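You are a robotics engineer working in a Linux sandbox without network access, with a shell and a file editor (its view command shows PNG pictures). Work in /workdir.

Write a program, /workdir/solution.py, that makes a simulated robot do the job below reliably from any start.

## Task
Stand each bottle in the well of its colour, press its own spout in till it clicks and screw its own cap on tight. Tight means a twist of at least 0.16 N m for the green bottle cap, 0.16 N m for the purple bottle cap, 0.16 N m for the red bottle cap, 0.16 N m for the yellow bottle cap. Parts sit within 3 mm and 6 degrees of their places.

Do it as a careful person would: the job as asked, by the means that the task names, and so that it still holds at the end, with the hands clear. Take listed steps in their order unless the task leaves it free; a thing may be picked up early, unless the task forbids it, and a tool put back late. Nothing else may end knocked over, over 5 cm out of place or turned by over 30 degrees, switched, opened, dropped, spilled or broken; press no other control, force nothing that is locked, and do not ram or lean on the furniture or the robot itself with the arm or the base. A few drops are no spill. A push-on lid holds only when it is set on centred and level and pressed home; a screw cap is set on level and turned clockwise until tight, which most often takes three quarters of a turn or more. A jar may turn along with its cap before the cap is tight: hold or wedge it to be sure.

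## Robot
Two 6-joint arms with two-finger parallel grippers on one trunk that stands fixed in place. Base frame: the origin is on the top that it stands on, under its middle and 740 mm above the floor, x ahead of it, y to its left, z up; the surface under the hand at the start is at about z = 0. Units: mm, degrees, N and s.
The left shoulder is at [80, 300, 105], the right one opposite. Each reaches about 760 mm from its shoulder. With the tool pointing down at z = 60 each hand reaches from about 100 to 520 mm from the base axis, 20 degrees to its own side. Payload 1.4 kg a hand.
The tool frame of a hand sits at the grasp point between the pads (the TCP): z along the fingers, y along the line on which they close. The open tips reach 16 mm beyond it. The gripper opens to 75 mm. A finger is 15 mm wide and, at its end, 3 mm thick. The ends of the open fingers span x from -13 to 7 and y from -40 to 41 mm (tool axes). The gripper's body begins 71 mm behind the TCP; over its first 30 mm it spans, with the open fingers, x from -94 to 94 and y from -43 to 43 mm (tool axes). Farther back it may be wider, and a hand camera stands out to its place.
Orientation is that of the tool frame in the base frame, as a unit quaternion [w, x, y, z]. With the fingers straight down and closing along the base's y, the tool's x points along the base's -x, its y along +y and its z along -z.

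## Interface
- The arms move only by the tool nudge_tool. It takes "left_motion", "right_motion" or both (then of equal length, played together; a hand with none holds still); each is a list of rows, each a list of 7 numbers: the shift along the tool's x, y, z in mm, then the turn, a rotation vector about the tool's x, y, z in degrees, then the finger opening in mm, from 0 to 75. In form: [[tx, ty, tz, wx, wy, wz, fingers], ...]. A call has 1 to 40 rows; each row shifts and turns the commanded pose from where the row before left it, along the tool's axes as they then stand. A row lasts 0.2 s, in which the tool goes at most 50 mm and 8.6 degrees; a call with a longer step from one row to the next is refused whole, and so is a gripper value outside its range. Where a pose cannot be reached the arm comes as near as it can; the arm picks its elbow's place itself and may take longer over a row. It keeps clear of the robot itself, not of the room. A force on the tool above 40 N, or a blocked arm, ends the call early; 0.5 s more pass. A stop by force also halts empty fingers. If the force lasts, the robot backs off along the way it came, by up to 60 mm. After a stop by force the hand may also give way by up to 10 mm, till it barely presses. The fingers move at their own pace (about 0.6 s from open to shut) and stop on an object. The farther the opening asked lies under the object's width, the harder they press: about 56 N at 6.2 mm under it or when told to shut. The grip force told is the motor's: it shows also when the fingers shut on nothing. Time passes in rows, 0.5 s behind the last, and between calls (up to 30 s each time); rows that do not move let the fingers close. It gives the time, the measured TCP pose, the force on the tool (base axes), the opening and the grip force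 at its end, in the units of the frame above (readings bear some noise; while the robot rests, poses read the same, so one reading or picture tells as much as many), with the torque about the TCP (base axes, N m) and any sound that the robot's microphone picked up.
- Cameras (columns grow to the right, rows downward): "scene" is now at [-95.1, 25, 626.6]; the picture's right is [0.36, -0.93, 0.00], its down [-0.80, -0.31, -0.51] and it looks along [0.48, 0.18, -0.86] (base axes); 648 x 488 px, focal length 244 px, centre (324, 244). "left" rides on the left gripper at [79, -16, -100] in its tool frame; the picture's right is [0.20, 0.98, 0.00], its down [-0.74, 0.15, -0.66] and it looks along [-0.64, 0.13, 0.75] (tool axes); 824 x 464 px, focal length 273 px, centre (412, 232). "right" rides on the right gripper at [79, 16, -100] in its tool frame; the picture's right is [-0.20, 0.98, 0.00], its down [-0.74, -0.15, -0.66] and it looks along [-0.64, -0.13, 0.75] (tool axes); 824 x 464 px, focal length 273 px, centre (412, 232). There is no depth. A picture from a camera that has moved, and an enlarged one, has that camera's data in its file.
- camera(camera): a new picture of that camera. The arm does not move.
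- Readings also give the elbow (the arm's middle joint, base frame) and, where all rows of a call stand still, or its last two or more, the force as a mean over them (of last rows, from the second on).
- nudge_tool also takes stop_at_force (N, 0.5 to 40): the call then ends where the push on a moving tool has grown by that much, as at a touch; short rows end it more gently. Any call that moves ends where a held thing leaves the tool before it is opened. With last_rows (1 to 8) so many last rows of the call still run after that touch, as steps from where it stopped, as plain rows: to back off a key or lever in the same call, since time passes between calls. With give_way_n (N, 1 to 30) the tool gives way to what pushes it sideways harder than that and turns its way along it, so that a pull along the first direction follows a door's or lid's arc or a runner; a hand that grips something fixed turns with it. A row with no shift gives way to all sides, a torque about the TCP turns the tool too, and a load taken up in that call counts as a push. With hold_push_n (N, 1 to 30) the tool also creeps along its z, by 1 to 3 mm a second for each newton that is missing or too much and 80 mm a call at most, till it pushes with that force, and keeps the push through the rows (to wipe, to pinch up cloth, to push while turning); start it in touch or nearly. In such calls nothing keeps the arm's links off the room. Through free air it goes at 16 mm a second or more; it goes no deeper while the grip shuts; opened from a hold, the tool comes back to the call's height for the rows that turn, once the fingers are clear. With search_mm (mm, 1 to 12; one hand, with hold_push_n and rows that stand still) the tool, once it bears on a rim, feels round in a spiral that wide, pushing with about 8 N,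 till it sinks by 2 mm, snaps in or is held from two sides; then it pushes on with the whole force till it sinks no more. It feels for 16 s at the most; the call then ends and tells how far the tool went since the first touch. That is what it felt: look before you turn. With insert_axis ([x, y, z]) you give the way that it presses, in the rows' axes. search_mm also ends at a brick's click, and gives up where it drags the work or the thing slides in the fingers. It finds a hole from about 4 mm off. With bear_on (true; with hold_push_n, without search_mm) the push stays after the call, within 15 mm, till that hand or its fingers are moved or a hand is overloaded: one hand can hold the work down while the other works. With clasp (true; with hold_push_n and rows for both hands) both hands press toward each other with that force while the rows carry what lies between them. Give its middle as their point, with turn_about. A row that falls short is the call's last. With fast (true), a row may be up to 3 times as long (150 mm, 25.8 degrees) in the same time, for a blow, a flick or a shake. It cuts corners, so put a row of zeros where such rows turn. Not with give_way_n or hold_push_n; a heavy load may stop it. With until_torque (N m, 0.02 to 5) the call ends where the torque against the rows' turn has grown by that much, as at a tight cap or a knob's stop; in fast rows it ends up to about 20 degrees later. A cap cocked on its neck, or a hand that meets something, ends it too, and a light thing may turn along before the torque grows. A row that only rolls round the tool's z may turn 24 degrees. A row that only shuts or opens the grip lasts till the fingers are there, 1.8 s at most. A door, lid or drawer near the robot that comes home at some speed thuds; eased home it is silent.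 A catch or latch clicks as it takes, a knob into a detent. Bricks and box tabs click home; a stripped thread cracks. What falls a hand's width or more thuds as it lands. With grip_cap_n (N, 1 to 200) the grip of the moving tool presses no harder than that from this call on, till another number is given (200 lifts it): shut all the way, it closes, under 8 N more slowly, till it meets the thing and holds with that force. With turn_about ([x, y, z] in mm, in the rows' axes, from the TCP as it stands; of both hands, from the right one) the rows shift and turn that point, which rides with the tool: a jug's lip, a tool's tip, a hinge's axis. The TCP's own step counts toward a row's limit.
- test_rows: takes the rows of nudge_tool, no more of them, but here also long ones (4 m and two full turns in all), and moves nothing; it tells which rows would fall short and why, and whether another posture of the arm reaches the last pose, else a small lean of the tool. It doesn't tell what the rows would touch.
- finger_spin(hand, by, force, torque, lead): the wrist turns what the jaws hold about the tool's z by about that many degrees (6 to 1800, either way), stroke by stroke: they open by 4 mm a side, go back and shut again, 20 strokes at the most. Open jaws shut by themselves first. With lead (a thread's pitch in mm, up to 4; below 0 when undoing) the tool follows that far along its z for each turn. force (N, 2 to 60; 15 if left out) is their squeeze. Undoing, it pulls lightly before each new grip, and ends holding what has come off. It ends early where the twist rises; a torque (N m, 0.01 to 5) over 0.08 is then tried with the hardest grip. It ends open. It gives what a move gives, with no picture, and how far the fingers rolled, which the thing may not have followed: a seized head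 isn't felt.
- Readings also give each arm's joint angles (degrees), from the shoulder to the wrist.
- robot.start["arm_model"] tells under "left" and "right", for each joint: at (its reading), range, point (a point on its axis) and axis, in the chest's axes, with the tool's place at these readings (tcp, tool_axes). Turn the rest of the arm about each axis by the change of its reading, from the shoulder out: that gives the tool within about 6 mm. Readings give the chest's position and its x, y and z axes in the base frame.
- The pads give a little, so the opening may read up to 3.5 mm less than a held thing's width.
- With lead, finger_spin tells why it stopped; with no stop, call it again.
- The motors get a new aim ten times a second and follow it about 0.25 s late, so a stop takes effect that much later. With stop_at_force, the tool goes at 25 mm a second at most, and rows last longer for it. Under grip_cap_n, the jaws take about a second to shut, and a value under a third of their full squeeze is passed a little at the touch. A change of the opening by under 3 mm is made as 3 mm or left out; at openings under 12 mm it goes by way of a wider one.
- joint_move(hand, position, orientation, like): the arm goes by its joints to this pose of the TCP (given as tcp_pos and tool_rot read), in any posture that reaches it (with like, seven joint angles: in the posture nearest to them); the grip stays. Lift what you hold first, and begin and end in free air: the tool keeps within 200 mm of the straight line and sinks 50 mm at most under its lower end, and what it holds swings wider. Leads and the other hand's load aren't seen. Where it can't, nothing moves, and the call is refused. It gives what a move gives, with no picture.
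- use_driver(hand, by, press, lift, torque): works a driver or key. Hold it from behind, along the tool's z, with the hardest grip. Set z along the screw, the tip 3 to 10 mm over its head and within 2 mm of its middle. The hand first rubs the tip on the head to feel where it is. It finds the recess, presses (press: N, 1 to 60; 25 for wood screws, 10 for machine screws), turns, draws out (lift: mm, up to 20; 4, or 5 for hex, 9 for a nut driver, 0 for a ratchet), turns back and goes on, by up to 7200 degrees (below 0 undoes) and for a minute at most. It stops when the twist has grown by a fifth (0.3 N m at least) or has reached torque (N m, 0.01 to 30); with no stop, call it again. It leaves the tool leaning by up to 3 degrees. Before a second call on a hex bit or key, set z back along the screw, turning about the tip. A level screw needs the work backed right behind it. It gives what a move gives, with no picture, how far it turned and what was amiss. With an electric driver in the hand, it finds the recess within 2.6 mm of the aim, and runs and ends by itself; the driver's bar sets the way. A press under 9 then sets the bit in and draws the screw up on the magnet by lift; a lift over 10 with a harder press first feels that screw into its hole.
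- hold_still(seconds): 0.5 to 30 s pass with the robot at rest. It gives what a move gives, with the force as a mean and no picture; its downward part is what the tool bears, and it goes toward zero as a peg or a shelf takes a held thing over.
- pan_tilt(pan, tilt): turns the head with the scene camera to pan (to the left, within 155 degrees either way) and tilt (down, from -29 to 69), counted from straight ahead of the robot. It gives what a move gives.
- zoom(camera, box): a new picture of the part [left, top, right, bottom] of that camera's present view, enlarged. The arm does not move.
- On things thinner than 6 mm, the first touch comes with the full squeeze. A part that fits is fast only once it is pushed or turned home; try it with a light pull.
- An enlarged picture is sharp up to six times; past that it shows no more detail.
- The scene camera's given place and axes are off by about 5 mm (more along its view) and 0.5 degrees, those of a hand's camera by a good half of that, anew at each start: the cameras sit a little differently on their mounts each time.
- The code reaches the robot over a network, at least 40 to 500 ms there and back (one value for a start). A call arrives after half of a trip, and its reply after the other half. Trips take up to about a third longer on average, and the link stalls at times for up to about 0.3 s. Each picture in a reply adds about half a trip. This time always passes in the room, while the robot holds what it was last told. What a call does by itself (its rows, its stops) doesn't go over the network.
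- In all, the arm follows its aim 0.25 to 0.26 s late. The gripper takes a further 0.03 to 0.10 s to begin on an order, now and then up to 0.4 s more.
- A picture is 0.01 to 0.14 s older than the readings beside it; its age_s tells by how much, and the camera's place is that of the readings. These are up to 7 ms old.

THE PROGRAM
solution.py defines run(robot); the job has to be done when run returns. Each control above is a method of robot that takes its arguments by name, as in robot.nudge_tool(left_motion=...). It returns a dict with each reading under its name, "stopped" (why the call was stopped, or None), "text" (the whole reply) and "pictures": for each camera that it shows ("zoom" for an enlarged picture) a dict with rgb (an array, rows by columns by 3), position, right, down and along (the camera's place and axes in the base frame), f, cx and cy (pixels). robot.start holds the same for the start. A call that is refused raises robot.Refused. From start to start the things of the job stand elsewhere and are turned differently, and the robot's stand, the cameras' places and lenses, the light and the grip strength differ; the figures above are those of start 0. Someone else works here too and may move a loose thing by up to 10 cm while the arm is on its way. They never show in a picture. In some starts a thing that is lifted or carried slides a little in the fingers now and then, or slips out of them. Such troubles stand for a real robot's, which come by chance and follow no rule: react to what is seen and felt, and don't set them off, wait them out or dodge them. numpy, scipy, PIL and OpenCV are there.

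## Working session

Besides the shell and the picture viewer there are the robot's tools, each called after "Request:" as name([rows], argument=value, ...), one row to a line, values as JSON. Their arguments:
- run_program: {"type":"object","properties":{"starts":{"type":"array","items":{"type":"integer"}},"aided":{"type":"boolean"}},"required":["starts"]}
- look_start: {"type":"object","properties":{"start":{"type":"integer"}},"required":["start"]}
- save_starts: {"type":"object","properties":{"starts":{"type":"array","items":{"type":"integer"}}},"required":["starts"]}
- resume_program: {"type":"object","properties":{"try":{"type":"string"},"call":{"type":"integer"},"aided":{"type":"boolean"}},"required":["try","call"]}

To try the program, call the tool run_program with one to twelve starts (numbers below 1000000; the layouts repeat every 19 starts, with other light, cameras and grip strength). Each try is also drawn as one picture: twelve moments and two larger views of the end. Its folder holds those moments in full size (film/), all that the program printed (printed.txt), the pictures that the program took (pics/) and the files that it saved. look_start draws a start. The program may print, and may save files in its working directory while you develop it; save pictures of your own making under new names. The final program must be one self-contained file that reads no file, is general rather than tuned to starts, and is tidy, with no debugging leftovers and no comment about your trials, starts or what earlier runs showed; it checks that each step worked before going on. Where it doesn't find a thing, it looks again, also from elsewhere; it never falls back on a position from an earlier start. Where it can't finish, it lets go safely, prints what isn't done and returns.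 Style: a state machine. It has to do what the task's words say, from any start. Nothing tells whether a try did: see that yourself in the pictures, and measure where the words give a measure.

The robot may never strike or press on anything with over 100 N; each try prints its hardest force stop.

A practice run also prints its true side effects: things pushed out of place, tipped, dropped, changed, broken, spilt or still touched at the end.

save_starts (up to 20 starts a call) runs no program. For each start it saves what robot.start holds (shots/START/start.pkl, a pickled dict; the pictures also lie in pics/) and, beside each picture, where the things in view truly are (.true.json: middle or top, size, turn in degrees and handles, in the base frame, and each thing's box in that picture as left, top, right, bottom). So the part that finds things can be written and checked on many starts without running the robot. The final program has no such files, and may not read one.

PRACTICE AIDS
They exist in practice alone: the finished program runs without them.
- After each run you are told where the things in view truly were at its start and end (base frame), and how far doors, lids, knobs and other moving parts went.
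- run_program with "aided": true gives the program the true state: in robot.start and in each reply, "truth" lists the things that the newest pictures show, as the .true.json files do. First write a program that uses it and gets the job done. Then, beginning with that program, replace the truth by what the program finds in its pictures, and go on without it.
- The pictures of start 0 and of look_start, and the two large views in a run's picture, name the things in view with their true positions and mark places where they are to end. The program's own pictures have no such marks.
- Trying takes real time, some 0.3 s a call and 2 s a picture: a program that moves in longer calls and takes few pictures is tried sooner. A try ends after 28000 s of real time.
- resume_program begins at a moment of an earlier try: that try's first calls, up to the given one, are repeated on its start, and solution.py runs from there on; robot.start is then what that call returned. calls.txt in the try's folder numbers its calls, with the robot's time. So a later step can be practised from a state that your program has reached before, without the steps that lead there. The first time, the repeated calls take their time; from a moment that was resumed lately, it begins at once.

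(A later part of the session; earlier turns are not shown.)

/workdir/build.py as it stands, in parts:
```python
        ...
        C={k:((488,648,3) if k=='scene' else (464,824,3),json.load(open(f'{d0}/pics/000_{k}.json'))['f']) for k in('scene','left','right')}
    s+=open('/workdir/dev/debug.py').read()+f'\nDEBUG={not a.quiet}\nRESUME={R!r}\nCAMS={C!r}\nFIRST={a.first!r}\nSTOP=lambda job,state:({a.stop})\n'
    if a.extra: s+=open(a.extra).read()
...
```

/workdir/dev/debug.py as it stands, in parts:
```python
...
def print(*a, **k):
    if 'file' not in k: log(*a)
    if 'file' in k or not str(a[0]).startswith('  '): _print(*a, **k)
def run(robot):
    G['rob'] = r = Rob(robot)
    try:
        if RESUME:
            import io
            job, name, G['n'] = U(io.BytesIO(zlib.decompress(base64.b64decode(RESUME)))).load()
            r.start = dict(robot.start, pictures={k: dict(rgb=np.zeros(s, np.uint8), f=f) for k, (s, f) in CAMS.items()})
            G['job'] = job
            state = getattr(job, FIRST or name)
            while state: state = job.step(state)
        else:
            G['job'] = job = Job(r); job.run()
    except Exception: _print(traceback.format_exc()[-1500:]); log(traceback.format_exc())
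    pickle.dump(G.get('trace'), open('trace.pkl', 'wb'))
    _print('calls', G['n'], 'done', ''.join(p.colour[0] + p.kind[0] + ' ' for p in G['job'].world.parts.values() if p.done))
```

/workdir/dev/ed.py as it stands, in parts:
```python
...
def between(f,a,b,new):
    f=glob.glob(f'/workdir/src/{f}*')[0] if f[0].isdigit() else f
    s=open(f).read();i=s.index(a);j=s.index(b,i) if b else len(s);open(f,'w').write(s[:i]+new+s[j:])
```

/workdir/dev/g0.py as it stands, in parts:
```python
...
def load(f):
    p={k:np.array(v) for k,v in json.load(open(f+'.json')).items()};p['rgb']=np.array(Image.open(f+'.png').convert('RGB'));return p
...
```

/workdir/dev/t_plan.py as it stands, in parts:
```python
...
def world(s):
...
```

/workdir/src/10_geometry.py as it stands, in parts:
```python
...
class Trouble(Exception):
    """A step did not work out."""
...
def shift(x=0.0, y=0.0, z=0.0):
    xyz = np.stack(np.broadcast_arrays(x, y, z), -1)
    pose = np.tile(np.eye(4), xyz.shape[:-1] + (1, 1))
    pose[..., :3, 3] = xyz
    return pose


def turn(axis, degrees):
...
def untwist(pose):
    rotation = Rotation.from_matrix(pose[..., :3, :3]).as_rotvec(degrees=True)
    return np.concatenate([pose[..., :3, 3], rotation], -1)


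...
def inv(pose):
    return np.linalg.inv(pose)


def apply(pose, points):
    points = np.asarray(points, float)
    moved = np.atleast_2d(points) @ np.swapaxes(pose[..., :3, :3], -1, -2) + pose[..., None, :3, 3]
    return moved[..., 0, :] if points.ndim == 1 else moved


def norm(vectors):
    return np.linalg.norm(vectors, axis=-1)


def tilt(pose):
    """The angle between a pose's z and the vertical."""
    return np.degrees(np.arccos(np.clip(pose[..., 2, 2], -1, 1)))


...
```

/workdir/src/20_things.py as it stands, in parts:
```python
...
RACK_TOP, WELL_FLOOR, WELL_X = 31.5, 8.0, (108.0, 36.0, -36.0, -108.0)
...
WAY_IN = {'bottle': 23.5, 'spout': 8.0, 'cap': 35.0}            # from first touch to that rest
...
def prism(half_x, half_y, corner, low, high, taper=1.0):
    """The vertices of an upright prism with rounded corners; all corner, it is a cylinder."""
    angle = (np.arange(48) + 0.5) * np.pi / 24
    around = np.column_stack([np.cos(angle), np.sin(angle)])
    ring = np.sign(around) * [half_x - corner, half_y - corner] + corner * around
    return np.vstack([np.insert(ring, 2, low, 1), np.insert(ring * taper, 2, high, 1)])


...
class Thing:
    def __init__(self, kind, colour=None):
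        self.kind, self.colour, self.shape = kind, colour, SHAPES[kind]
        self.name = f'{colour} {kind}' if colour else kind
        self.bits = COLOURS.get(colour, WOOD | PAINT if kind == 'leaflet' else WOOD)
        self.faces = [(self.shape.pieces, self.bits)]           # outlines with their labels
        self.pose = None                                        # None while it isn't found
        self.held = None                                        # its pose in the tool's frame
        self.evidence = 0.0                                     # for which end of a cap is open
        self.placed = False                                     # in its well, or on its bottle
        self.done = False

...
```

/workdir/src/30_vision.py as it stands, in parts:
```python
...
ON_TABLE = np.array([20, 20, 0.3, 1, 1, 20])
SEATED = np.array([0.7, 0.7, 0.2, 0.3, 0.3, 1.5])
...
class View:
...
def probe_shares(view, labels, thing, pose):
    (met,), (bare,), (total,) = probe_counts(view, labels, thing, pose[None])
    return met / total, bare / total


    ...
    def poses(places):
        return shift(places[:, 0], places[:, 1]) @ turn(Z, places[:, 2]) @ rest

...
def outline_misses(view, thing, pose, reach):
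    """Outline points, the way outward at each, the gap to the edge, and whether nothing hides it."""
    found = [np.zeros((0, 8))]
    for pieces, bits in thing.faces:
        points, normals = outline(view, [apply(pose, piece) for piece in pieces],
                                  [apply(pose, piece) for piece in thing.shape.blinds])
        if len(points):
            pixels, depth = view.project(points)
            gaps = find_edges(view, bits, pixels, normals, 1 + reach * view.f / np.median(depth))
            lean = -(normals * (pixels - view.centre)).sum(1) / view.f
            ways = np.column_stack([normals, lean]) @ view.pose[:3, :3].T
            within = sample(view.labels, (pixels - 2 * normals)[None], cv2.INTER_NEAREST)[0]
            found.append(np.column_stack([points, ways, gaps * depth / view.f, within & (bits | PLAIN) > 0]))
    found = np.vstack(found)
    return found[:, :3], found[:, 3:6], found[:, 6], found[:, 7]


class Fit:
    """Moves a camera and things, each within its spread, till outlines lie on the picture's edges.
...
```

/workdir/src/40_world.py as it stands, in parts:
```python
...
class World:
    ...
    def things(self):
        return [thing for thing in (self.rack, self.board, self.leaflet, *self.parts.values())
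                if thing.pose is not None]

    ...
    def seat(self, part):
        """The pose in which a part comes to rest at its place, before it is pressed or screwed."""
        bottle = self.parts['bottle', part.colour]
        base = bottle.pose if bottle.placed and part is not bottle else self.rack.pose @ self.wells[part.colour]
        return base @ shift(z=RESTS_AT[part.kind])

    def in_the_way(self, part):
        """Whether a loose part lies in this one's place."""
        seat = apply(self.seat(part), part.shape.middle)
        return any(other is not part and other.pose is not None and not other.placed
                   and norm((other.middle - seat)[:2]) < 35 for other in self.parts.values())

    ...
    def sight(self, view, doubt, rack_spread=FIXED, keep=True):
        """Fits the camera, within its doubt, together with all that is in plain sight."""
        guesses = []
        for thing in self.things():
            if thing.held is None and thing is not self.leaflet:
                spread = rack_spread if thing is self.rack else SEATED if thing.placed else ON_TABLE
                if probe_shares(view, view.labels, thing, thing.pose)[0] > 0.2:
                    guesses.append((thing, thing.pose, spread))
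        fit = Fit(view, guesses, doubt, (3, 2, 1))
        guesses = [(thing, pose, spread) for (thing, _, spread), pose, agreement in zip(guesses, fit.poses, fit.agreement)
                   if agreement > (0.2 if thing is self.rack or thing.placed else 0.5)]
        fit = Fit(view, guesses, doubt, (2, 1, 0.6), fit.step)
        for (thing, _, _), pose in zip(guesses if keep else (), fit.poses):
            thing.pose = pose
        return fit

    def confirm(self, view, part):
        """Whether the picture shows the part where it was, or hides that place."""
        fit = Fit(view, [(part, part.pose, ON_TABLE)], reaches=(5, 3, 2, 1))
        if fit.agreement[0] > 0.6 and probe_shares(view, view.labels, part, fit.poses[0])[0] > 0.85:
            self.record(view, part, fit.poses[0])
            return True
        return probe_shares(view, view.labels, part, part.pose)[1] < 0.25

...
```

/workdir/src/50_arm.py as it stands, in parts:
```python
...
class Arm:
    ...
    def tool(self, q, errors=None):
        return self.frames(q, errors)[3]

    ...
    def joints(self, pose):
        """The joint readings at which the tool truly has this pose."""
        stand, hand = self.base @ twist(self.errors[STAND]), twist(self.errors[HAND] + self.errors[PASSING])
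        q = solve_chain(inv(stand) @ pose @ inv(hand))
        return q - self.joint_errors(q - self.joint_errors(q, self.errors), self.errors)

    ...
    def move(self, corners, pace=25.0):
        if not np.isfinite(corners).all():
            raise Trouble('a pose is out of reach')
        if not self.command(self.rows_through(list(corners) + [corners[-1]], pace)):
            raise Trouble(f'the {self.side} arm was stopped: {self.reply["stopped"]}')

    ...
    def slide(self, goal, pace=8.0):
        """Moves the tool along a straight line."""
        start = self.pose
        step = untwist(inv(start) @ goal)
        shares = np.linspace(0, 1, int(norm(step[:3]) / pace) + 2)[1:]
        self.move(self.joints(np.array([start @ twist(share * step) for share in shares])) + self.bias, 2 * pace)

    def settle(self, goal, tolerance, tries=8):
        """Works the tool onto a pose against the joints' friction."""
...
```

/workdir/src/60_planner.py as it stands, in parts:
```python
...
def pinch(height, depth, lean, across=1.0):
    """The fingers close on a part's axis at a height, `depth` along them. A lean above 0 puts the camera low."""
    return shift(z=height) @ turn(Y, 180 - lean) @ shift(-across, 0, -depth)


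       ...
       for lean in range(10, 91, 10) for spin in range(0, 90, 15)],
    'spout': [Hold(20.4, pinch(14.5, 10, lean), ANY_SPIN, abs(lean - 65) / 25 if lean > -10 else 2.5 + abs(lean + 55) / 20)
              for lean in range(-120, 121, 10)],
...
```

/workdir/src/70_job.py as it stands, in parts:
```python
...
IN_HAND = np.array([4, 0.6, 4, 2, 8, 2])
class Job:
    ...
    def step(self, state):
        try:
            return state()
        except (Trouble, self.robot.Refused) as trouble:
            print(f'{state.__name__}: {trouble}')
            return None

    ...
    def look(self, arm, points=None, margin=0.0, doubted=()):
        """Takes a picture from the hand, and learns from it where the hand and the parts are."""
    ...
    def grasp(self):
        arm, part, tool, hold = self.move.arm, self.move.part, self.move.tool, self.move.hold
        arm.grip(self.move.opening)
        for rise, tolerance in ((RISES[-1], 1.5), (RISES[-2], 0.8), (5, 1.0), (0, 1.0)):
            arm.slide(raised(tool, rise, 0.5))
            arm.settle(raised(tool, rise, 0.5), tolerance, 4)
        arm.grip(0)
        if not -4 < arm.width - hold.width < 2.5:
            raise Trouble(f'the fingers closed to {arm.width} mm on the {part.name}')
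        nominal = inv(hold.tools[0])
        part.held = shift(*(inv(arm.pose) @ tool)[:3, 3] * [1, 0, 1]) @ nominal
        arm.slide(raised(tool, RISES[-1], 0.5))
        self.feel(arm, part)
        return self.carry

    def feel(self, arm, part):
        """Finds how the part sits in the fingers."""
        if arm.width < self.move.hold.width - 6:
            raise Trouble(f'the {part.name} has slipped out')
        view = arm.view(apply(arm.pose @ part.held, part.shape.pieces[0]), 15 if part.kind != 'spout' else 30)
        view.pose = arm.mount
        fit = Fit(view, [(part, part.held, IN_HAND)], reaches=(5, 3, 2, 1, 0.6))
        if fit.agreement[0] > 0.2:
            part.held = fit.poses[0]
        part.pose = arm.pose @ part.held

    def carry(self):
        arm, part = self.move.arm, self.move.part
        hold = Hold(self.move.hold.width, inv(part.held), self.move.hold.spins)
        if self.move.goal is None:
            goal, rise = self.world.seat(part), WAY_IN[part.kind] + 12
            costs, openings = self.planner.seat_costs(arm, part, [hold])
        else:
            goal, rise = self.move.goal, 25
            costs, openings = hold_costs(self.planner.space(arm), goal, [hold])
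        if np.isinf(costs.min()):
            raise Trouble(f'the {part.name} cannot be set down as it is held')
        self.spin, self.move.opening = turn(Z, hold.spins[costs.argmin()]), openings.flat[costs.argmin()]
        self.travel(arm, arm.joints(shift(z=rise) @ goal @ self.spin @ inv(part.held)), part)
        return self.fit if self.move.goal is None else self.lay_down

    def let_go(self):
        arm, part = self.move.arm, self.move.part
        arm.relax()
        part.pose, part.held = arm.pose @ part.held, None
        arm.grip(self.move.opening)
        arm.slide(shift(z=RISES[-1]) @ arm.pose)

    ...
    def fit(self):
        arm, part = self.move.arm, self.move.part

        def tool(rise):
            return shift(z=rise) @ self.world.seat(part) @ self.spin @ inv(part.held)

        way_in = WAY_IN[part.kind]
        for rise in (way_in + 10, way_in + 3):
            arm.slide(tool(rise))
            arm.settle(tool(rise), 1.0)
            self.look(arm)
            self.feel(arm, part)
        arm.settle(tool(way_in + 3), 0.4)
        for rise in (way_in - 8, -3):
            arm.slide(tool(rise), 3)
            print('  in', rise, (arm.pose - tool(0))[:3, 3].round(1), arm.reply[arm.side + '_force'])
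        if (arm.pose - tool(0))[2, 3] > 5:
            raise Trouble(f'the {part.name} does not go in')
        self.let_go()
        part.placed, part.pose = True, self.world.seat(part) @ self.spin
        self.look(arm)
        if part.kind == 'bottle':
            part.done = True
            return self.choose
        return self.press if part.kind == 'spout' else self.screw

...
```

View /workdir/v/m.png

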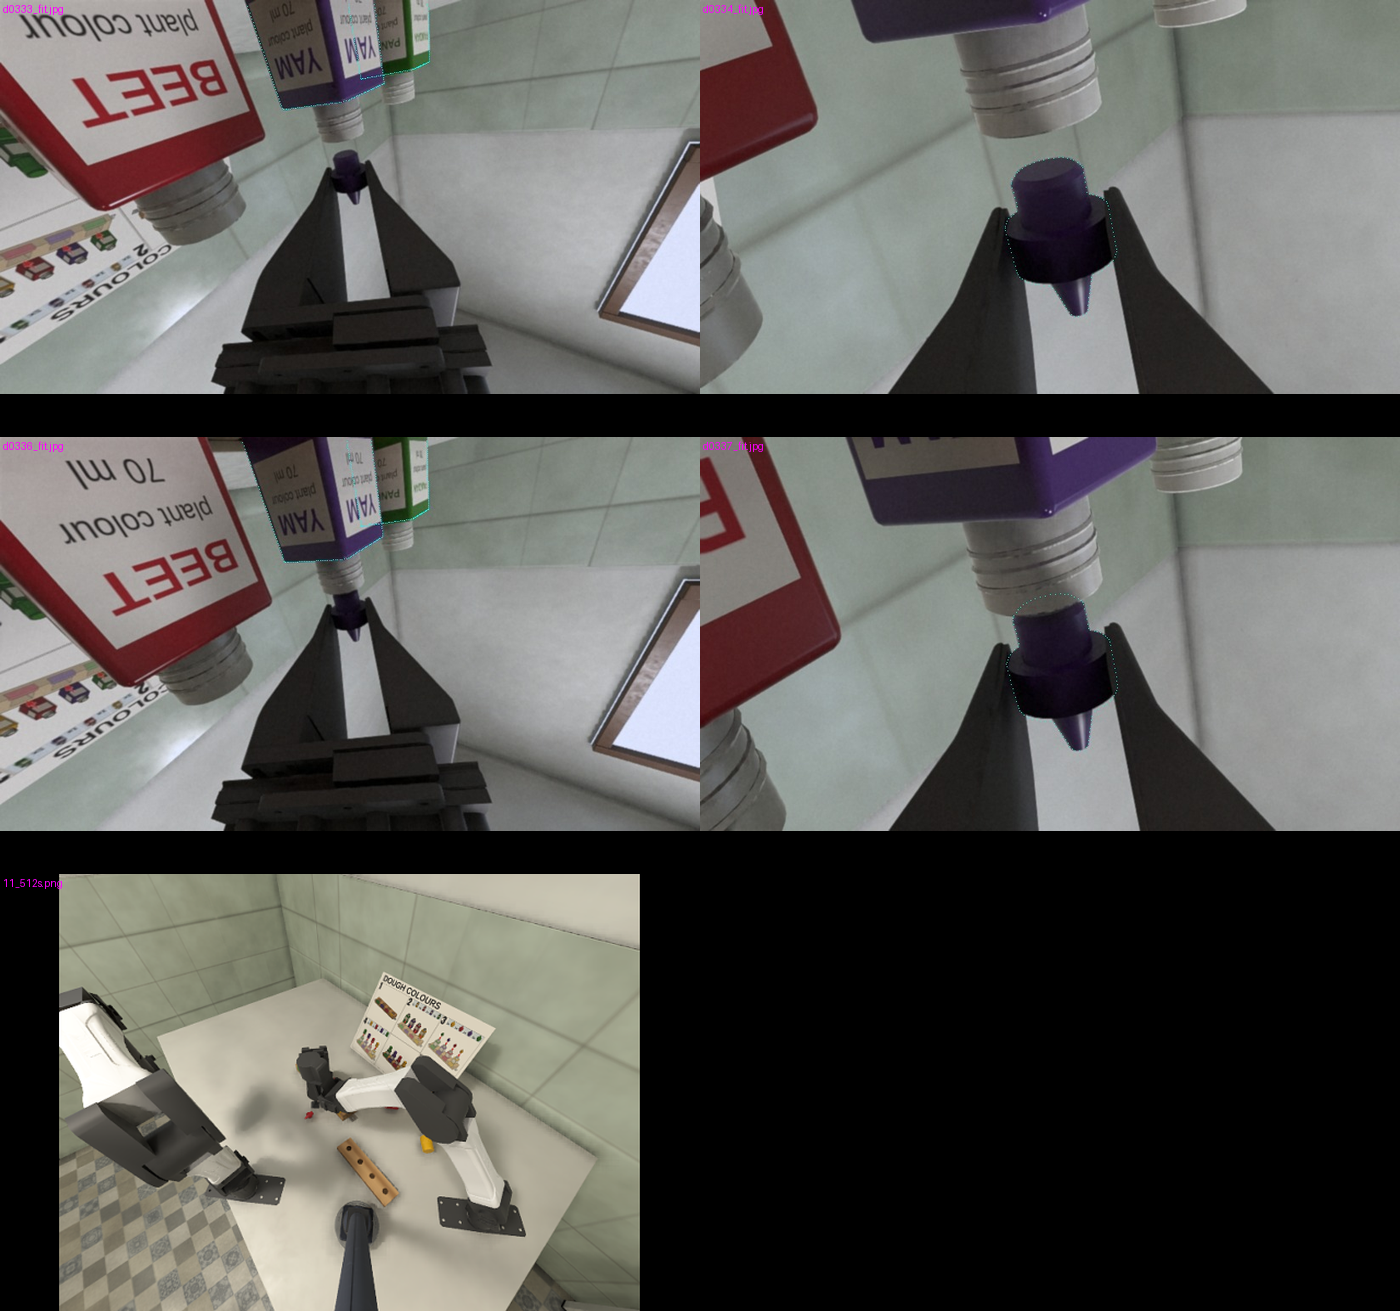

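```bash
cd /workdir && python - <<'E'
from dev.ed import *
sub('60',"pinch(14.5, 10, lean)","pinch(15.5, 10, lean)")
# seated parts
sub('20',"        self.pose = None  ","        self.blinds = self.shape.blinds                         # pieces that hide these\n        self.pose = None  ")
sub('30',"thing.shape.blinds","thing.blinds")
sub('40',"    def in_the_way(",'''    def place(self, part, spin):
        """Notes that a part has gone to its place."""
        part.pose, part.placed = self.seat(part) @ spin, True
        if part.kind == 'bottle':
            sunk = RACK_TOP - WELL_FLOOR + 1
            self.wells[part.colour] = self.wells[part.colour] @ spin
            part.faces = [([prism(18, 18, 2.4, sunk, 69.5)], part.bits)]
            part.blinds = [*part.blinds, prism(18.3, 18.3, 2.4, 0, sunk + 0.5)]

    def in_the_way(''')
between('40',"        guesses = []\n","    def confirm",'''        guesses = []
        for thing in self.things():
            if thing is self.rack:
                guesses.append((thing, thing.pose, rack_spread))
            elif thing.placed and thing.kind == 'bottle':
                guesses.append((thing, self.seat(thing), SEATED))
            elif thing.held is None and not thing.placed and thing is not self.leaflet:
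                if probe_shares(view, view.labels, thing, thing.pose)[0] > 0.2:
                    guesses.append((thing, thing.pose, ON_TABLE))
        fit = Fit(view, guesses, doubt, (3, 2, 1))
        guesses = [guess for guess, agreement in zip(guesses, fit.agreement)
                   if agreement > (0.5 if guess[2] is ON_TABLE else 0.2)]
        fit = Fit(view, guesses, doubt, (3, 2, 1, 0.6), fit.step)
        for (thing, _, _), pose in zip(guesses if keep else (), fit.poses):
            for part in self.parts.values():
                if thing.placed and part.placed and part.colour == thing.colour and part is not thing:
                    part.pose = pose @ inv(thing.pose) @ part.pose
            thing.pose = pose
        return fit

''')
sub('70',"        self.feel(arm, part)\n        return self.carry","        self.feel(arm, part, first=True)\n        return self.carry")
between('70',"    def feel(","    def carry",'''    def feel(self, arm, part, first=False):
        """Finds how the part sits in the fingers.

        Its distance from the camera shows only faintly, so that is kept unless the part has slid.
        """
        if arm.width < self.move.hold.width - 6:
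            raise Trouble(f'the {part.name} has slipped out')
        view = arm.view(apply(arm.pose @ part.held, np.vstack(part.shape.pieces)), 12)
        view.pose = arm.mount
        fit = Fit(view, [(part, part.held, IN_HAND)], reaches=(5, 3, 2, 1, 0.6))
        if fit.agreement[0] > 0.2:
            before, after = apply(np.array([part.held, fit.poses[0]]), part.shape.middle) - arm.mount[:3, 3]
            line = after / norm(after)
            farther = line * (line @ (after - before))
            slid = norm(after - before - farther) > 1.5 or tilt(inv(part.held) @ fit.poses[0]) > 4
            part.held = shift(*-farther * (0 if slid else 0.5 if first else 1)) @ fit.poses[0]
        part.pose = arm.pose @ part.held

''')
between('70',"        def tool(rise):","        self.look(arm)\n        if part.kind",'''        def tool(rise, ahead=0.0, aside=0.0):
            pose = shift(z=rise) @ self.world.seat(part) @ self.spin @ inv(part.held)
            across = pose[:3, Y] * [1, 1, 0]
            return shift(*(np.multiply.outer(ahead, np.cross(across, [0, 0, 1])) + np.multiply.outer(aside, across)).T) @ pose

        def sunk():
            print('  in', (arm.pose - tool(0))[:3, 3].round(1), arm.reply[arm.side + '_force'])
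            return (arm.pose - tool(0))[Z, 3] < entry - 3.5

        way_in, entry = WAY_IN[part.kind], WAY_IN[part.kind]
        for ahead in (0, 2, -2, 3.5, -3.5):
            for rise in (way_in + 10, way_in + 4):
                arm.slide(tool(rise))
                arm.settle(tool(rise), 1.5, 3)
                self.look(arm)
                if rise > way_in + 5:
                    self.feel(arm, part)
            arm.settle(tool(way_in + 3, ahead), 0.4)
            arm.slide(tool(entry - 10, ahead), 3)
            if not sunk():
                angle, size = np.arange(38) * np.pi / 6, np.sin(np.linspace(0.2, 3, 38))
                arm.move(arm.joints(tool(entry - 10, ahead + 6 * size * np.sin(angle), 3 * size * np.cos(angle))) + arm.bias)
            if sunk():
                break
        else:
            raise Trouble(f'the {part.name} does not go in')
        arm.slide(tool(-3), 3)
        sunk()
        self.let_go()
        self.world.place(part, self.spin)
''')
sub('dev/debug.py',"            G['job'] = job\n","""            G['job'] = job
            for t in job.world.things():
                if not hasattr(t, 'blinds'):
                    t.blinds = t.shape.blinds
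                    if t.placed and t.kind == 'bottle': job.world.place(t, np.eye(4))
            for t in job.world.parts.values():
                if not hasattr(t, 'blinds'): t.blinds = t.shape.blinds
""")
E
python build.py --resume 013 329 --stop "state=='fit' and job.move.part.kind=='cap'"
```

```text
['/workdir/runs/013_start6/s0329_fit.pkl']
```

Request:
resume_program(try="013_start6", call=329, aided=true)

```text
start 6: the program ran to its end; ended at 499 s after 1 calls; force stops 0; side effects: paste purple spout is still touched; paste yellow is still touched; picture: runs/014_start6/film.png
truly, at the start (base frame, mm): green bottle middle [322.0, 231.0, 44.0], turned 0.0 degrees; purple bottle middle [478.0, 83.0, 44.0], turned -38.0 degrees; red bottle middle [545.0, 312.0, 44.0], turned 97.0 degrees; yellow bottle middle [409.0, 260.0, 44.0], turned 141.0 degrees; green spout middle [300.0, -222.0, 11.0], turned 7.0 degrees; green bottle cap middle [389.0, 27.0, 16.0], turned -162.0 degrees; purple spout middle [219.0, -102.0, 11.0], turned 131.0 degrees; purple bottle cap middle [429.0, -47.0, 16.0], turned -40.0 degrees; red spout middle [292.0, 182.0, 11.0], turned -36.0 degrees; red bottle cap middle [363.0, -82.0, 16.0], turned 87.0 degrees; yellow spout middle [52.0, 86.0, 11.0], turned -175.0 degrees; yellow bottle cap middle [232.0, -184.0, 16.0], turned 7.0 degrees; bottle leaflet middle [567.0, -130.0, 133.0], turned -134.0 degrees; spout board middle [140.0, -13.0, 8.0], turned -135.0 degrees
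truly, at the end (base frame, mm): green bottle middle [492.0, 226.0, 52.0], turned -45.0 degrees; purple bottle middle [442.0, 175.0, 52.0], turned -45.0 degrees; red bottle middle [390.0, 124.0, 52.0], turned 46.0 degrees; yellow bottle middle [340.0, 70.0, 55.0], turned 135.0 degrees; green spout middle [300.0, -222.0, 11.0], turned 7.0 degrees; green bottle cap middle [389.0, 27.0, 16.0], turned -162.0 degrees; purple spout middle [287.0, 231.0, 125.0], turned -59.0 degrees; purple bottle cap middle [429.0, -47.0, 16.0], turned -40.0 degrees; red spout middle [292.0, 182.0, 11.0], turned -36.0 degrees; red bottle cap middle [363.0, -82.0, 16.0], turned 87.0 degrees; yellow spout middle [340.0, 64.0, 105.0], turned 178.0 degrees; yellow bottle cap middle [232.0, -184.0, 16.0], turned 7.0 degrees; spout board middle [140.0, -13.0, 8.0], turned -135.0 degrees; bottle leaflet middle [567.0, -130.0, 133.0], turned -134.0 degrees
fit: the right arm was stopped: stopped in row 17 (right hand): the arm was blocked (hand on something outside); the commanded pose is now the measured one
calls 330 done gb pb rb yb ys
```

```bash
cd /workdir; R=runs/014_start6; cut -c1-150 $R/log.txt | grep -av "rack:\|board:" | tail -60
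```

```text
[329] == fit t=0 cpu=0
[330] STOP stopped in row 17 (right hand): the arm was blocked (hand on something outside); the commanded pose is now the measured one []
[330] fit: the right arm was stopped: stopped in row 17 (right hand): the arm was blocked (hand on something outside); the commanded pose is now the m
```

```bash
cd /workdir && tail -22 runs/013_start6/calls.txt | head -8; wc -l runs/01[234]_start6/calls.txt; head -3 runs/013_start6/calls.txt; tail -3 runs/014_start6/calls.txt; python - <<'E'
import pickle
t=pickle.load(open('runs/014_start6/trace.pkl','rb'));print(len(t[0][2]['right_motion']),[[round(x,1) for x in r] for r in t[0][2]['right_motion'][:3]])
t=pickle.load(open('runs/013_start6/trace.pkl','rb'));print([(n,r['time'],r['right_tcp_pos']) for n,h,k,r in t if 326<n<332])
E
```

```text
326 487.8 s nudge_tool
327 489.6 s nudge_tool
328 489.7 s zoom
329 495.2 s nudge_tool
330 496.2 s nudge_tool
331 497.2 s nudge_tool
332 498.3 s nudge_tool
333 498.4 s camera
  307 runs/012_start6/calls.txt
  347 runs/013_start6/calls.txt
  330 runs/014_start6/calls.txt
  984 total
1 4.6 s nudge_tool
2 8.5 s nudge_tool
3 8.6 s zoom
328 489.7 s zoom
329 495.2 s nudge_tool
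330 499.3 s nudge_tool
17 [[0.9, 1.7, 7.2, -5.5, 0.8, -0.9, 0.0], [0.4, 0.8, 5.4, -5.5, 0.5, -0.9, 0.0], [-0.0, 0.2, 3.6, -5.6, 0.2, -1.0, 0.0]]
[(327, 489.6, [218.1, -98.1, 55.7]), (329, 495.2, [432.6, 174.7, 134.1]), (330, 496.2, [432.8, 175.2, 134.6]), (331, 497.2, [431.9, 174.7, 132.4])]
```

```bash
cd /workdir && python - <<'E'
from dev.ed import *
sub('dev/debug.py',"job.world.place(t, np.eye(4))","job.world.place(t, turn(Z, 90 * np.round(untwist(inv(job.world.seat(t)) @ t.pose)[5] / 90)))")
sub('50',"        shares = np.linspace(0, 1, int(","        if norm(step[:3]) > 90 or norm(step[3:]) > 20:\n            raise Trouble(f'the {self.side} hand is not where it should be')\n        shares = np.linspace(0, 1, int(")
E
python build.py --resume 013 329 --stop "state=='fit' and job.move.part.kind=='cap'"
```

```text
['/workdir/runs/013_start6/s0329_fit.pkl']
```

Request:
resume_program(try="013_start6", call=329, aided=true)

```text
start 6: the program ran to its end; ended at 570 s after 54 calls; force stops 0; side effects: none; picture: runs/015_start6/film.png
truly, at the start (base frame, mm): green bottle middle [322.0, 231.0, 44.0], turned 0.0 degrees; purple bottle middle [478.0, 83.0, 44.0], turned -38.0 degrees; red bottle middle [545.0, 312.0, 44.0], turned 97.0 degrees; yellow bottle middle [409.0, 260.0, 44.0], turned 141.0 degrees; green spout middle [300.0, -222.0, 11.0], turned 7.0 degrees; green bottle cap middle [389.0, 27.0, 16.0], turned -162.0 degrees; purple spout middle [219.0, -102.0, 11.0], turned 131.0 degrees; purple bottle cap middle [429.0, -47.0, 16.0], turned -40.0 degrees; red spout middle [292.0, 182.0, 11.0], turned -36.0 degrees; red bottle cap middle [363.0, -82.0, 16.0], turned 87.0 degrees; yellow spout middle [52.0, 86.0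, 11.0], turned -175.0 degrees; yellow bottle cap middle [232.0, -184.0, 16.0], turned 7.0 degrees; bottle leaflet middle [567.0, -130.0, 133.0], turned -134.0 degrees; spout board middle [140.0, -13.0, 8.0], turned -135.0 degrees
truly, at the end (base frame, mm): green bottle middle [492.0, 226.0, 52.0], turned -45.0 degrees; purple bottle middle [441.0, 175.0, 52.0], turned -45.0 degrees; red bottle middle [390.0, 124.0, 52.0], turned 46.0 degrees; purple spout middle [442.0, 175.0, 104.0], turned -154.0 degrees; red spout middle [292.0, 182.0, 11.0], turned -36.0 degrees; yellow bottle cap middle [232.0, -184.0, 16.0], turned 7.0 degrees; bottle leaflet middle [567.0, -130.0, 133.0], turned -134.0 degrees; spout board middle [140.0, -13.0, 8.0], turned -135.0 degrees
press: the part is out of reach from above
calls 383 done gb pb rb yb ys
```

```bash
cd /workdir; R=runs/015_start6; cut -c1-150 $R/log.txt | grep -av "rack:\|board:" | tail -60
```

```text
[329] == fit t=0 cpu=0
[333] fit [ 1.4 -1.2  2.5  0.  -0.1 -0.1] [0.8 0.7 0.4] green bottle:0.34 purple bottle:0.39
[334] fit [-0. -0.  0.  0. -0.  0.] [0. 0. 0.] purple spout:0.67[ 0.4  0.1 -0.8]
[336] fit [ 0.2 -0.1  0.4  0.  -0.  -0. ] [0.8 0.7 0.5] green bottle:0.28 purple bottle:0.33
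[345]   in [1.3 1.6 7.9] [0.5, -0.4, 1.4]
[346]   in [1.3 2.5 7.9] [-1.0, -2.2, 1.2]
[349] fit [-0.3  0.5 -0.2  0.   0.   0. ] [0.8 0.7 0.4] green bottle:0.30 purple bottle:0.30
[350] fit [ 0. -0.  0.  0.  0.  0.] [0. 0. 0.] purple spout:0.41[-0.1  0.2 -1.1]
[354] fit [ 0.1  0.1  0.1 -0.  -0.  -0. ] [0.9 0.7 0.5] green bottle:0.28 purple bottle:0.28
[363]   in [3.  0.8 8.2] [-0.9, -1.9, 0.8]
[364]   in [3.1 2.1 8.4] [-0.4, -1.4, 0.9]
[367] fit [ 0.1 -0.   0.2  0.  -0.  -0. ] [0.9 0.7 0.4] green bottle:0.32 purple bottle:0.31
[368] fit [ 0. -0. -0.  0.  0.  0.] [0. 0. 0.] purple spout:0.42[-0.6  0.2 -0.7]
[372] fit [ 0.3 -0.1 -0.3 -0.   0.  -0.1] [0.9 0.7 0.5] green bottle:0.30 purple bottle:0.30
[377]   in [-1.9  0.3  7.4] [0.4, 0.1, 1.6]
[378]   in [-1.6  0.4  1.7] [-1.2, -2.0, 0.6]
[379]   in [-0.1  1.1  2. ] [-1.8, -2.0, 1.1]
[383] fit [-0.2  0.4 -0.2  0.   0.   0. ] [0.9 0.7 0.4] green bottle:0.53 purple bottle:0.43
[383] == press t=0 cpu=1
[383] press: the part is out of reach from above
```

```bash
cd /workdir && ls && wc -l src/*.py && cat src/10_geometry.py src/20_things.py
```

```text
build.py
data
dev
pics
runs
shots
solution.py
src
start0
v
  110 src/10_geometry.py
  129 src/20_things.py
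  299 src/30_vision.py
  166 src/40_world.py
  207 src/50_arm.py
  390 src/60_planner.py
  315 src/70_job.py
 1616 total
"""Stands four bottles in their wells, presses their spouts in and screws their caps on.

Lengths are in mm, angles in degrees. Poses are 4 x 4 matrices, and most functions take
whole stacks of them.
"""
from collections import Counter
from itertools import permutations

import cv2
import numpy as np
from scipy.sparse.csgraph import dijkstra
from scipy.spatial.transform import Rotation

RNG = np.random.default_rng(0)


class Trouble(Exception):
    """A step did not work out."""


# ---------------------------------------------------------------- poses and kinematics

X, Y, Z = range(3)


def shift(x=0.0, y=0.0, z=0.0):
    xyz = np.stack(np.broadcast_arrays(x, y, z), -1)
    pose = np.tile(np.eye(4), xyz.shape[:-1] + (1, 1))
    pose[..., :3, 3] = xyz
    return pose


def turn(axis, degrees):
    angle = np.radians(degrees)
    i, j = (axis + 1) % 3, (axis + 2) % 3
    pose = np.tile(np.eye(4), np.shape(angle) + (1, 1))
    pose[..., i, i] = pose[..., j, j] = np.cos(angle)
    pose[..., j, i], pose[..., i, j] = np.sin(angle), -np.sin(angle)
    return pose


def make_pose(rotation, position):
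    pose = shift(*np.transpose(position))
    pose[..., :3, :3] = rotation.as_matrix()
    return pose


def twist(step):
    """The pose for a shift and a rotation vector."""
    return make_pose(Rotation.from_rotvec(step[..., 3:], degrees=True), step[..., :3])


def untwist(pose):
    rotation = Rotation.from_matrix(pose[..., :3, :3]).as_rotvec(degrees=True)
    return np.concatenate([pose[..., :3, 3], rotation], -1)


def nudged(pose, step, pivot):
    """The pose after a step in the axes of its parent frame, turning about the pivot."""
    return shift(*pivot) @ twist(step) @ shift(*-pivot) @ pose


def inv(pose):
    return np.linalg.inv(pose)


def apply(pose, points):
    points = np.asarray(points, float)
    moved = np.atleast_2d(points) @ np.swapaxes(pose[..., :3, :3], -1, -2) + pose[..., None, :3, 3]
    return moved[..., 0, :] if points.ndim == 1 else moved


def norm(vectors):
    return np.linalg.norm(vectors, axis=-1)


def tilt(pose):
    """The angle between a pose's z and the vertical."""
    return np.degrees(np.arccos(np.clip(pose[..., 2, 2], -1, 1)))


def grid(*axes):
    """All combinations of the given values, one to a row."""
    return np.stack(np.meshgrid(*axes, indexing='ij'), -1).reshape(-1, len(axes)).astype(float)


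def chain(q):
    """The frames of upper arm, forearm, wrist and tool in an arm's own frame."""
    q = np.moveaxis(np.asarray(q, float), -1, 0)
    upper = turn(Z, q[0]) @ shift(20) @ turn(Y, q[1])
    fore = upper @ shift(z=264) @ turn(Y, q[2])
    wrist = fore @ shift(245, 0, 60) @ turn(Y, q[3])
    tool = wrist @ shift(74) @ turn(Z, q[4]) @ turn(X, q[5]) @ shift(166.3, 0, -44) @ turn(Y, 90)
    return upper, fore, wrist, tool


def solve_chain(tool):
    """The joint angles for a tool pose in an arm's own frame; NaN where it is too far."""
    x, y, z = np.moveaxis(apply(tool, [-44, 0, -166.3]), -1, 0)
    swing = np.degrees(np.arctan2(y, x))
    hand = turn(Z, -swing) @ tool @ turn(Y, -90)
    pitch = np.arctan2(-hand[..., 2, 0], hand[..., 0, 0])
    out, up = np.hypot(x, y) - 20 - 74 * np.cos(pitch), z + 74 * np.sin(pitch)
    span, fore = np.hypot(out, up), np.hypot(245, 60)
    with np.errstate(invalid='ignore'):
        shoulder = np.arctan2(out, up) - np.arccos((264**2 + span**2 - fore**2) / (2 * 264 * span))
        elbow = np.arccos((span**2 - 264**2 - fore**2) / (2 * 264 * fore)) - np.arctan2(245, 60)
    return np.degrees(np.stack([
        np.radians(swing), shoulder, elbow, pitch - shoulder - elbow,
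        np.arcsin(np.clip(hand[..., 1, 0], -1, 1)), np.arctan2(-hand[..., 1, 2], hand[..., 1, 1])], -1))


# ---------------------------------------------------------------- the things of the job

COLOURS = {'green': 1, 'purple': 2, 'red': 4, 'yellow': 8}      # bits of a picture's labels
PAINT, WOOD, DARK, PLAIN = 15, 16, 32, 64

RACK_TOP, WELL_FLOOR, WELL_X = 31.5, 8.0, (108.0, 36.0, -36.0, -108.0)
NECK_TOP, PLUG_LENGTH, CAP_SEAT = 88.0, 9.7, 71.0
RESTS_AT = {'bottle': 0.0, 'spout': 80.0, 'cap': 76.0}          # above the bottle's base, when just set on
WAY_IN = {'bottle': 23.5, 'spout': 8.0, 'cap': 35.0}            # from first touch to that rest
SHEET = turn(X, 62)                                             # the leaflet leans back


def prism(half_x, half_y, corner, low, high, taper=1.0):
    """The vertices of an upright prism with rounded corners; all corner, it is a cylinder."""
    angle = (np.arange(48) + 0.5) * np.pi / 24
    around = np.column_stack([np.cos(angle), np.sin(angle)])
    ring = np.sign(around) * [half_x - corner, half_y - corner] + corner * around
    return np.vstack([np.insert(ring, 2, low, 1), np.insert(ring * taper, 2, high, 1)])


def rod(radius, low, high, top_radius=None):
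    return prism(radius, radius, radius, low, high, (top_radius or radius) / radius)


def probes(points, bits=0, normal=(0, 0, 0)):
    """Points that show these labels (0: the thing's own colour) when they face a camera."""
    return np.array([[*point, *normal, bits] for point in points], float)


def solid(half_x, half_y, low, high, corner=0.0, at=np.eye(4)):
    return at @ shift(z=(low + high) / 2), (half_x, half_y, (high - low) / 2), corner


class Shape:
    """Convex pieces that give the outline, probes to search with, and solids to keep off.

    A part's origin is the middle of its lower end, as it is when fitted.
    """

    def __init__(self, pieces, probe_list, solids, height=0.0, radius=0.0, blinds=()):
        self.pieces, self.probes, self.solids = pieces, np.vstack(probe_list), solids
        self.height, self.radius, self.blinds = height, radius, blinds
        self.middle = np.array([0, 0, height / 2])
        self.lying = shift(z=radius) @ turn(Y, 90) @ shift(z=-height / 2)


def bottle_shape():
    marks = [probes([[0, 0, 86], [0, 0, 80]], PLAIN | DARK)]
    for side in turn(Z, [0, 90, 180, 270]):
        marks += [probes(apply(side, grid([18], [-15, 0, 15], [3, 14, 26, 65])), 0, side[:3, 0]),
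                  probes(apply(side, grid([18], [-11, 11], [35])), PLAIN | DARK, side[:3, 0]),
                  probes(apply(side, grid([16], [-15, -8, 0, 8, 15], [69.5])), 0, side[:3, :3] @ [0.5, 0, 0.7])]
    return Shape([prism(18, 18, 2.4, 0, 69.5)], marks,
                 [solid(18, 18, 0, 70, 2), solid(12, 12, 70, NECK_TOP, 12)], NECK_TOP, 18,
                 blinds=[rod(13, 70, NECK_TOP + 1)])


def spout_shape():
    pieces = [np.vstack([rod(5.75, 0, 0), rod(6.75, 1, PLUG_LENGTH)]),
              rod(10.2, PLUG_LENGTH, 18.8), rod(5.75, 18.8, 32, 1.8)]
    inner = [rod(5.6, 1.2, 6)[::8], rod(9, 10.8, 17.7)[::6], rod(3.8, 22, 30.5, 1)[::12]]
    return Shape(pieces, [probes(np.vstack(inner))],
                 [solid(7, 7, 0, 10, 7), solid(10.2, 10.2, 10, 19, 10.2), solid(4, 4, 19, 32, 4)],
                 32, 10.3)


def cap_shape():
    inner = [rod(14.5, 1.5, 42.5)[::6], rod(14.5, 15, 29)[::8], rod(6, 12, 32)[::12]]
    return Shape([np.vstack([rod(15.85, 0, 43), rod(14.85, 44, 44)])], [probes(np.vstack(inner))],
                 [solid(16, 16, 0, 44, 16)], 44, 16)


def rack_shape():
    between = (142, 72, 0, -72, -142)
    top = [probes(grid(np.linspace(-140, 140, 9), [-30], [RACK_TOP]), WOOD),
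           probes(grid(between, [-15, 5, 30], [RACK_TOP]), WOOD),
           probes(grid(np.add.outer(WELL_X, [-20, 0, 20]).ravel(), [28], [RACK_TOP]), PAINT)]
    rails = [solid(144.6, 7.4, 0, RACK_TOP, at=shift(y=y)) for y in (-26.3, 26.3)]
    blocks = [solid(17.1, 33, 0, RACK_TOP, at=shift(x)) for x in between[1:-1]]
    ends = [solid(8.8, 33, 0, RACK_TOP, at=shift(x)) for x in (-135.8, 135.8)]
    return Shape([grid([-144.6, 144.6], [-33.7, 33.7], [0, RACK_TOP])], top,
                 rails + blocks + ends + [solid(168, 14, 0, WELL_FLOOR)], RACK_TOP)


def board_shape():
    top = probes(grid(np.linspace(-96, 96, 7), [-21, 21], [15]), WOOD)
    around = probes(np.vstack([grid([-80, 0, 80], [-40, 40], [15]), grid([-115, 115], [0], [15])]), PLAIN)
    return Shape([grid([-100, 100], [-25, 25], [0, 15])], [top, around], [solid(100, 25, 0, 15)], 15)


def leaflet_shape():
    """The leaflet is known by the three racks drawn on it; its origin is under its front edge."""
    drawn = [np.linspace(start, end, 8) for start, end in (
        ([-181, 209, 0], [-88, 192, 0]), ([-51, 61, 0], [47, 46, 0]), ([85, 64, 0], [183, 64, 0]))]
    blank = [line[::2] + [0, up, 0] for line, up in zip(drawn + drawn[::2], (-20, -21, -18, 20, 18))]
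    return Shape([apply(SHEET, grid([-210, 210], [0, 300], [0]))],
                 [probes(apply(SHEET, np.vstack(drawn * 2)), PAINT | WOOD),
                  probes(apply(SHEET, np.vstack(blank)), PLAIN)],
                 [solid(215, 155, -50, 4, at=SHEET @ shift(y=150)), solid(215, 60, 0, 150, at=shift(y=140))])


SHAPES = {'fingers': Shape([], [probes([[0, 0, 0]])], []),
          'bottle': bottle_shape(), 'spout': spout_shape(), 'cap': cap_shape(),
          'rack': rack_shape(), 'board': board_shape(), 'leaflet': leaflet_shape()}
TAG = grid([-23.8, 23.8], [22.3, 34.1], [10.8, 31.9])


class Thing:
    def __init__(self, kind, colour=None):
        self.kind, self.colour, self.shape = kind, colour, SHAPES[kind]
        self.name = f'{colour} {kind}' if colour else kind
        self.bits = COLOURS.get(colour, WOOD | PAINT if kind == 'leaflet' else WOOD)
        self.faces = [(self.shape.pieces, self.bits)]           # outlines with their labels
        self.blinds = self.shape.blinds                         # pieces that hide these
        self.pose = None                                        # None while it isn't found
        self.held = None                                        # its pose in the tool's frame
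        self.evidence = 0.0                                     # for which end of a cap is open
        self.placed = False                                     # in its well, or on its bottle
        self.done = False

    @property
    def middle(self):
        return apply(self.pose, self.shape.middle)

    @property
    def upright(self):
        return tilt(self.pose) < 25
```

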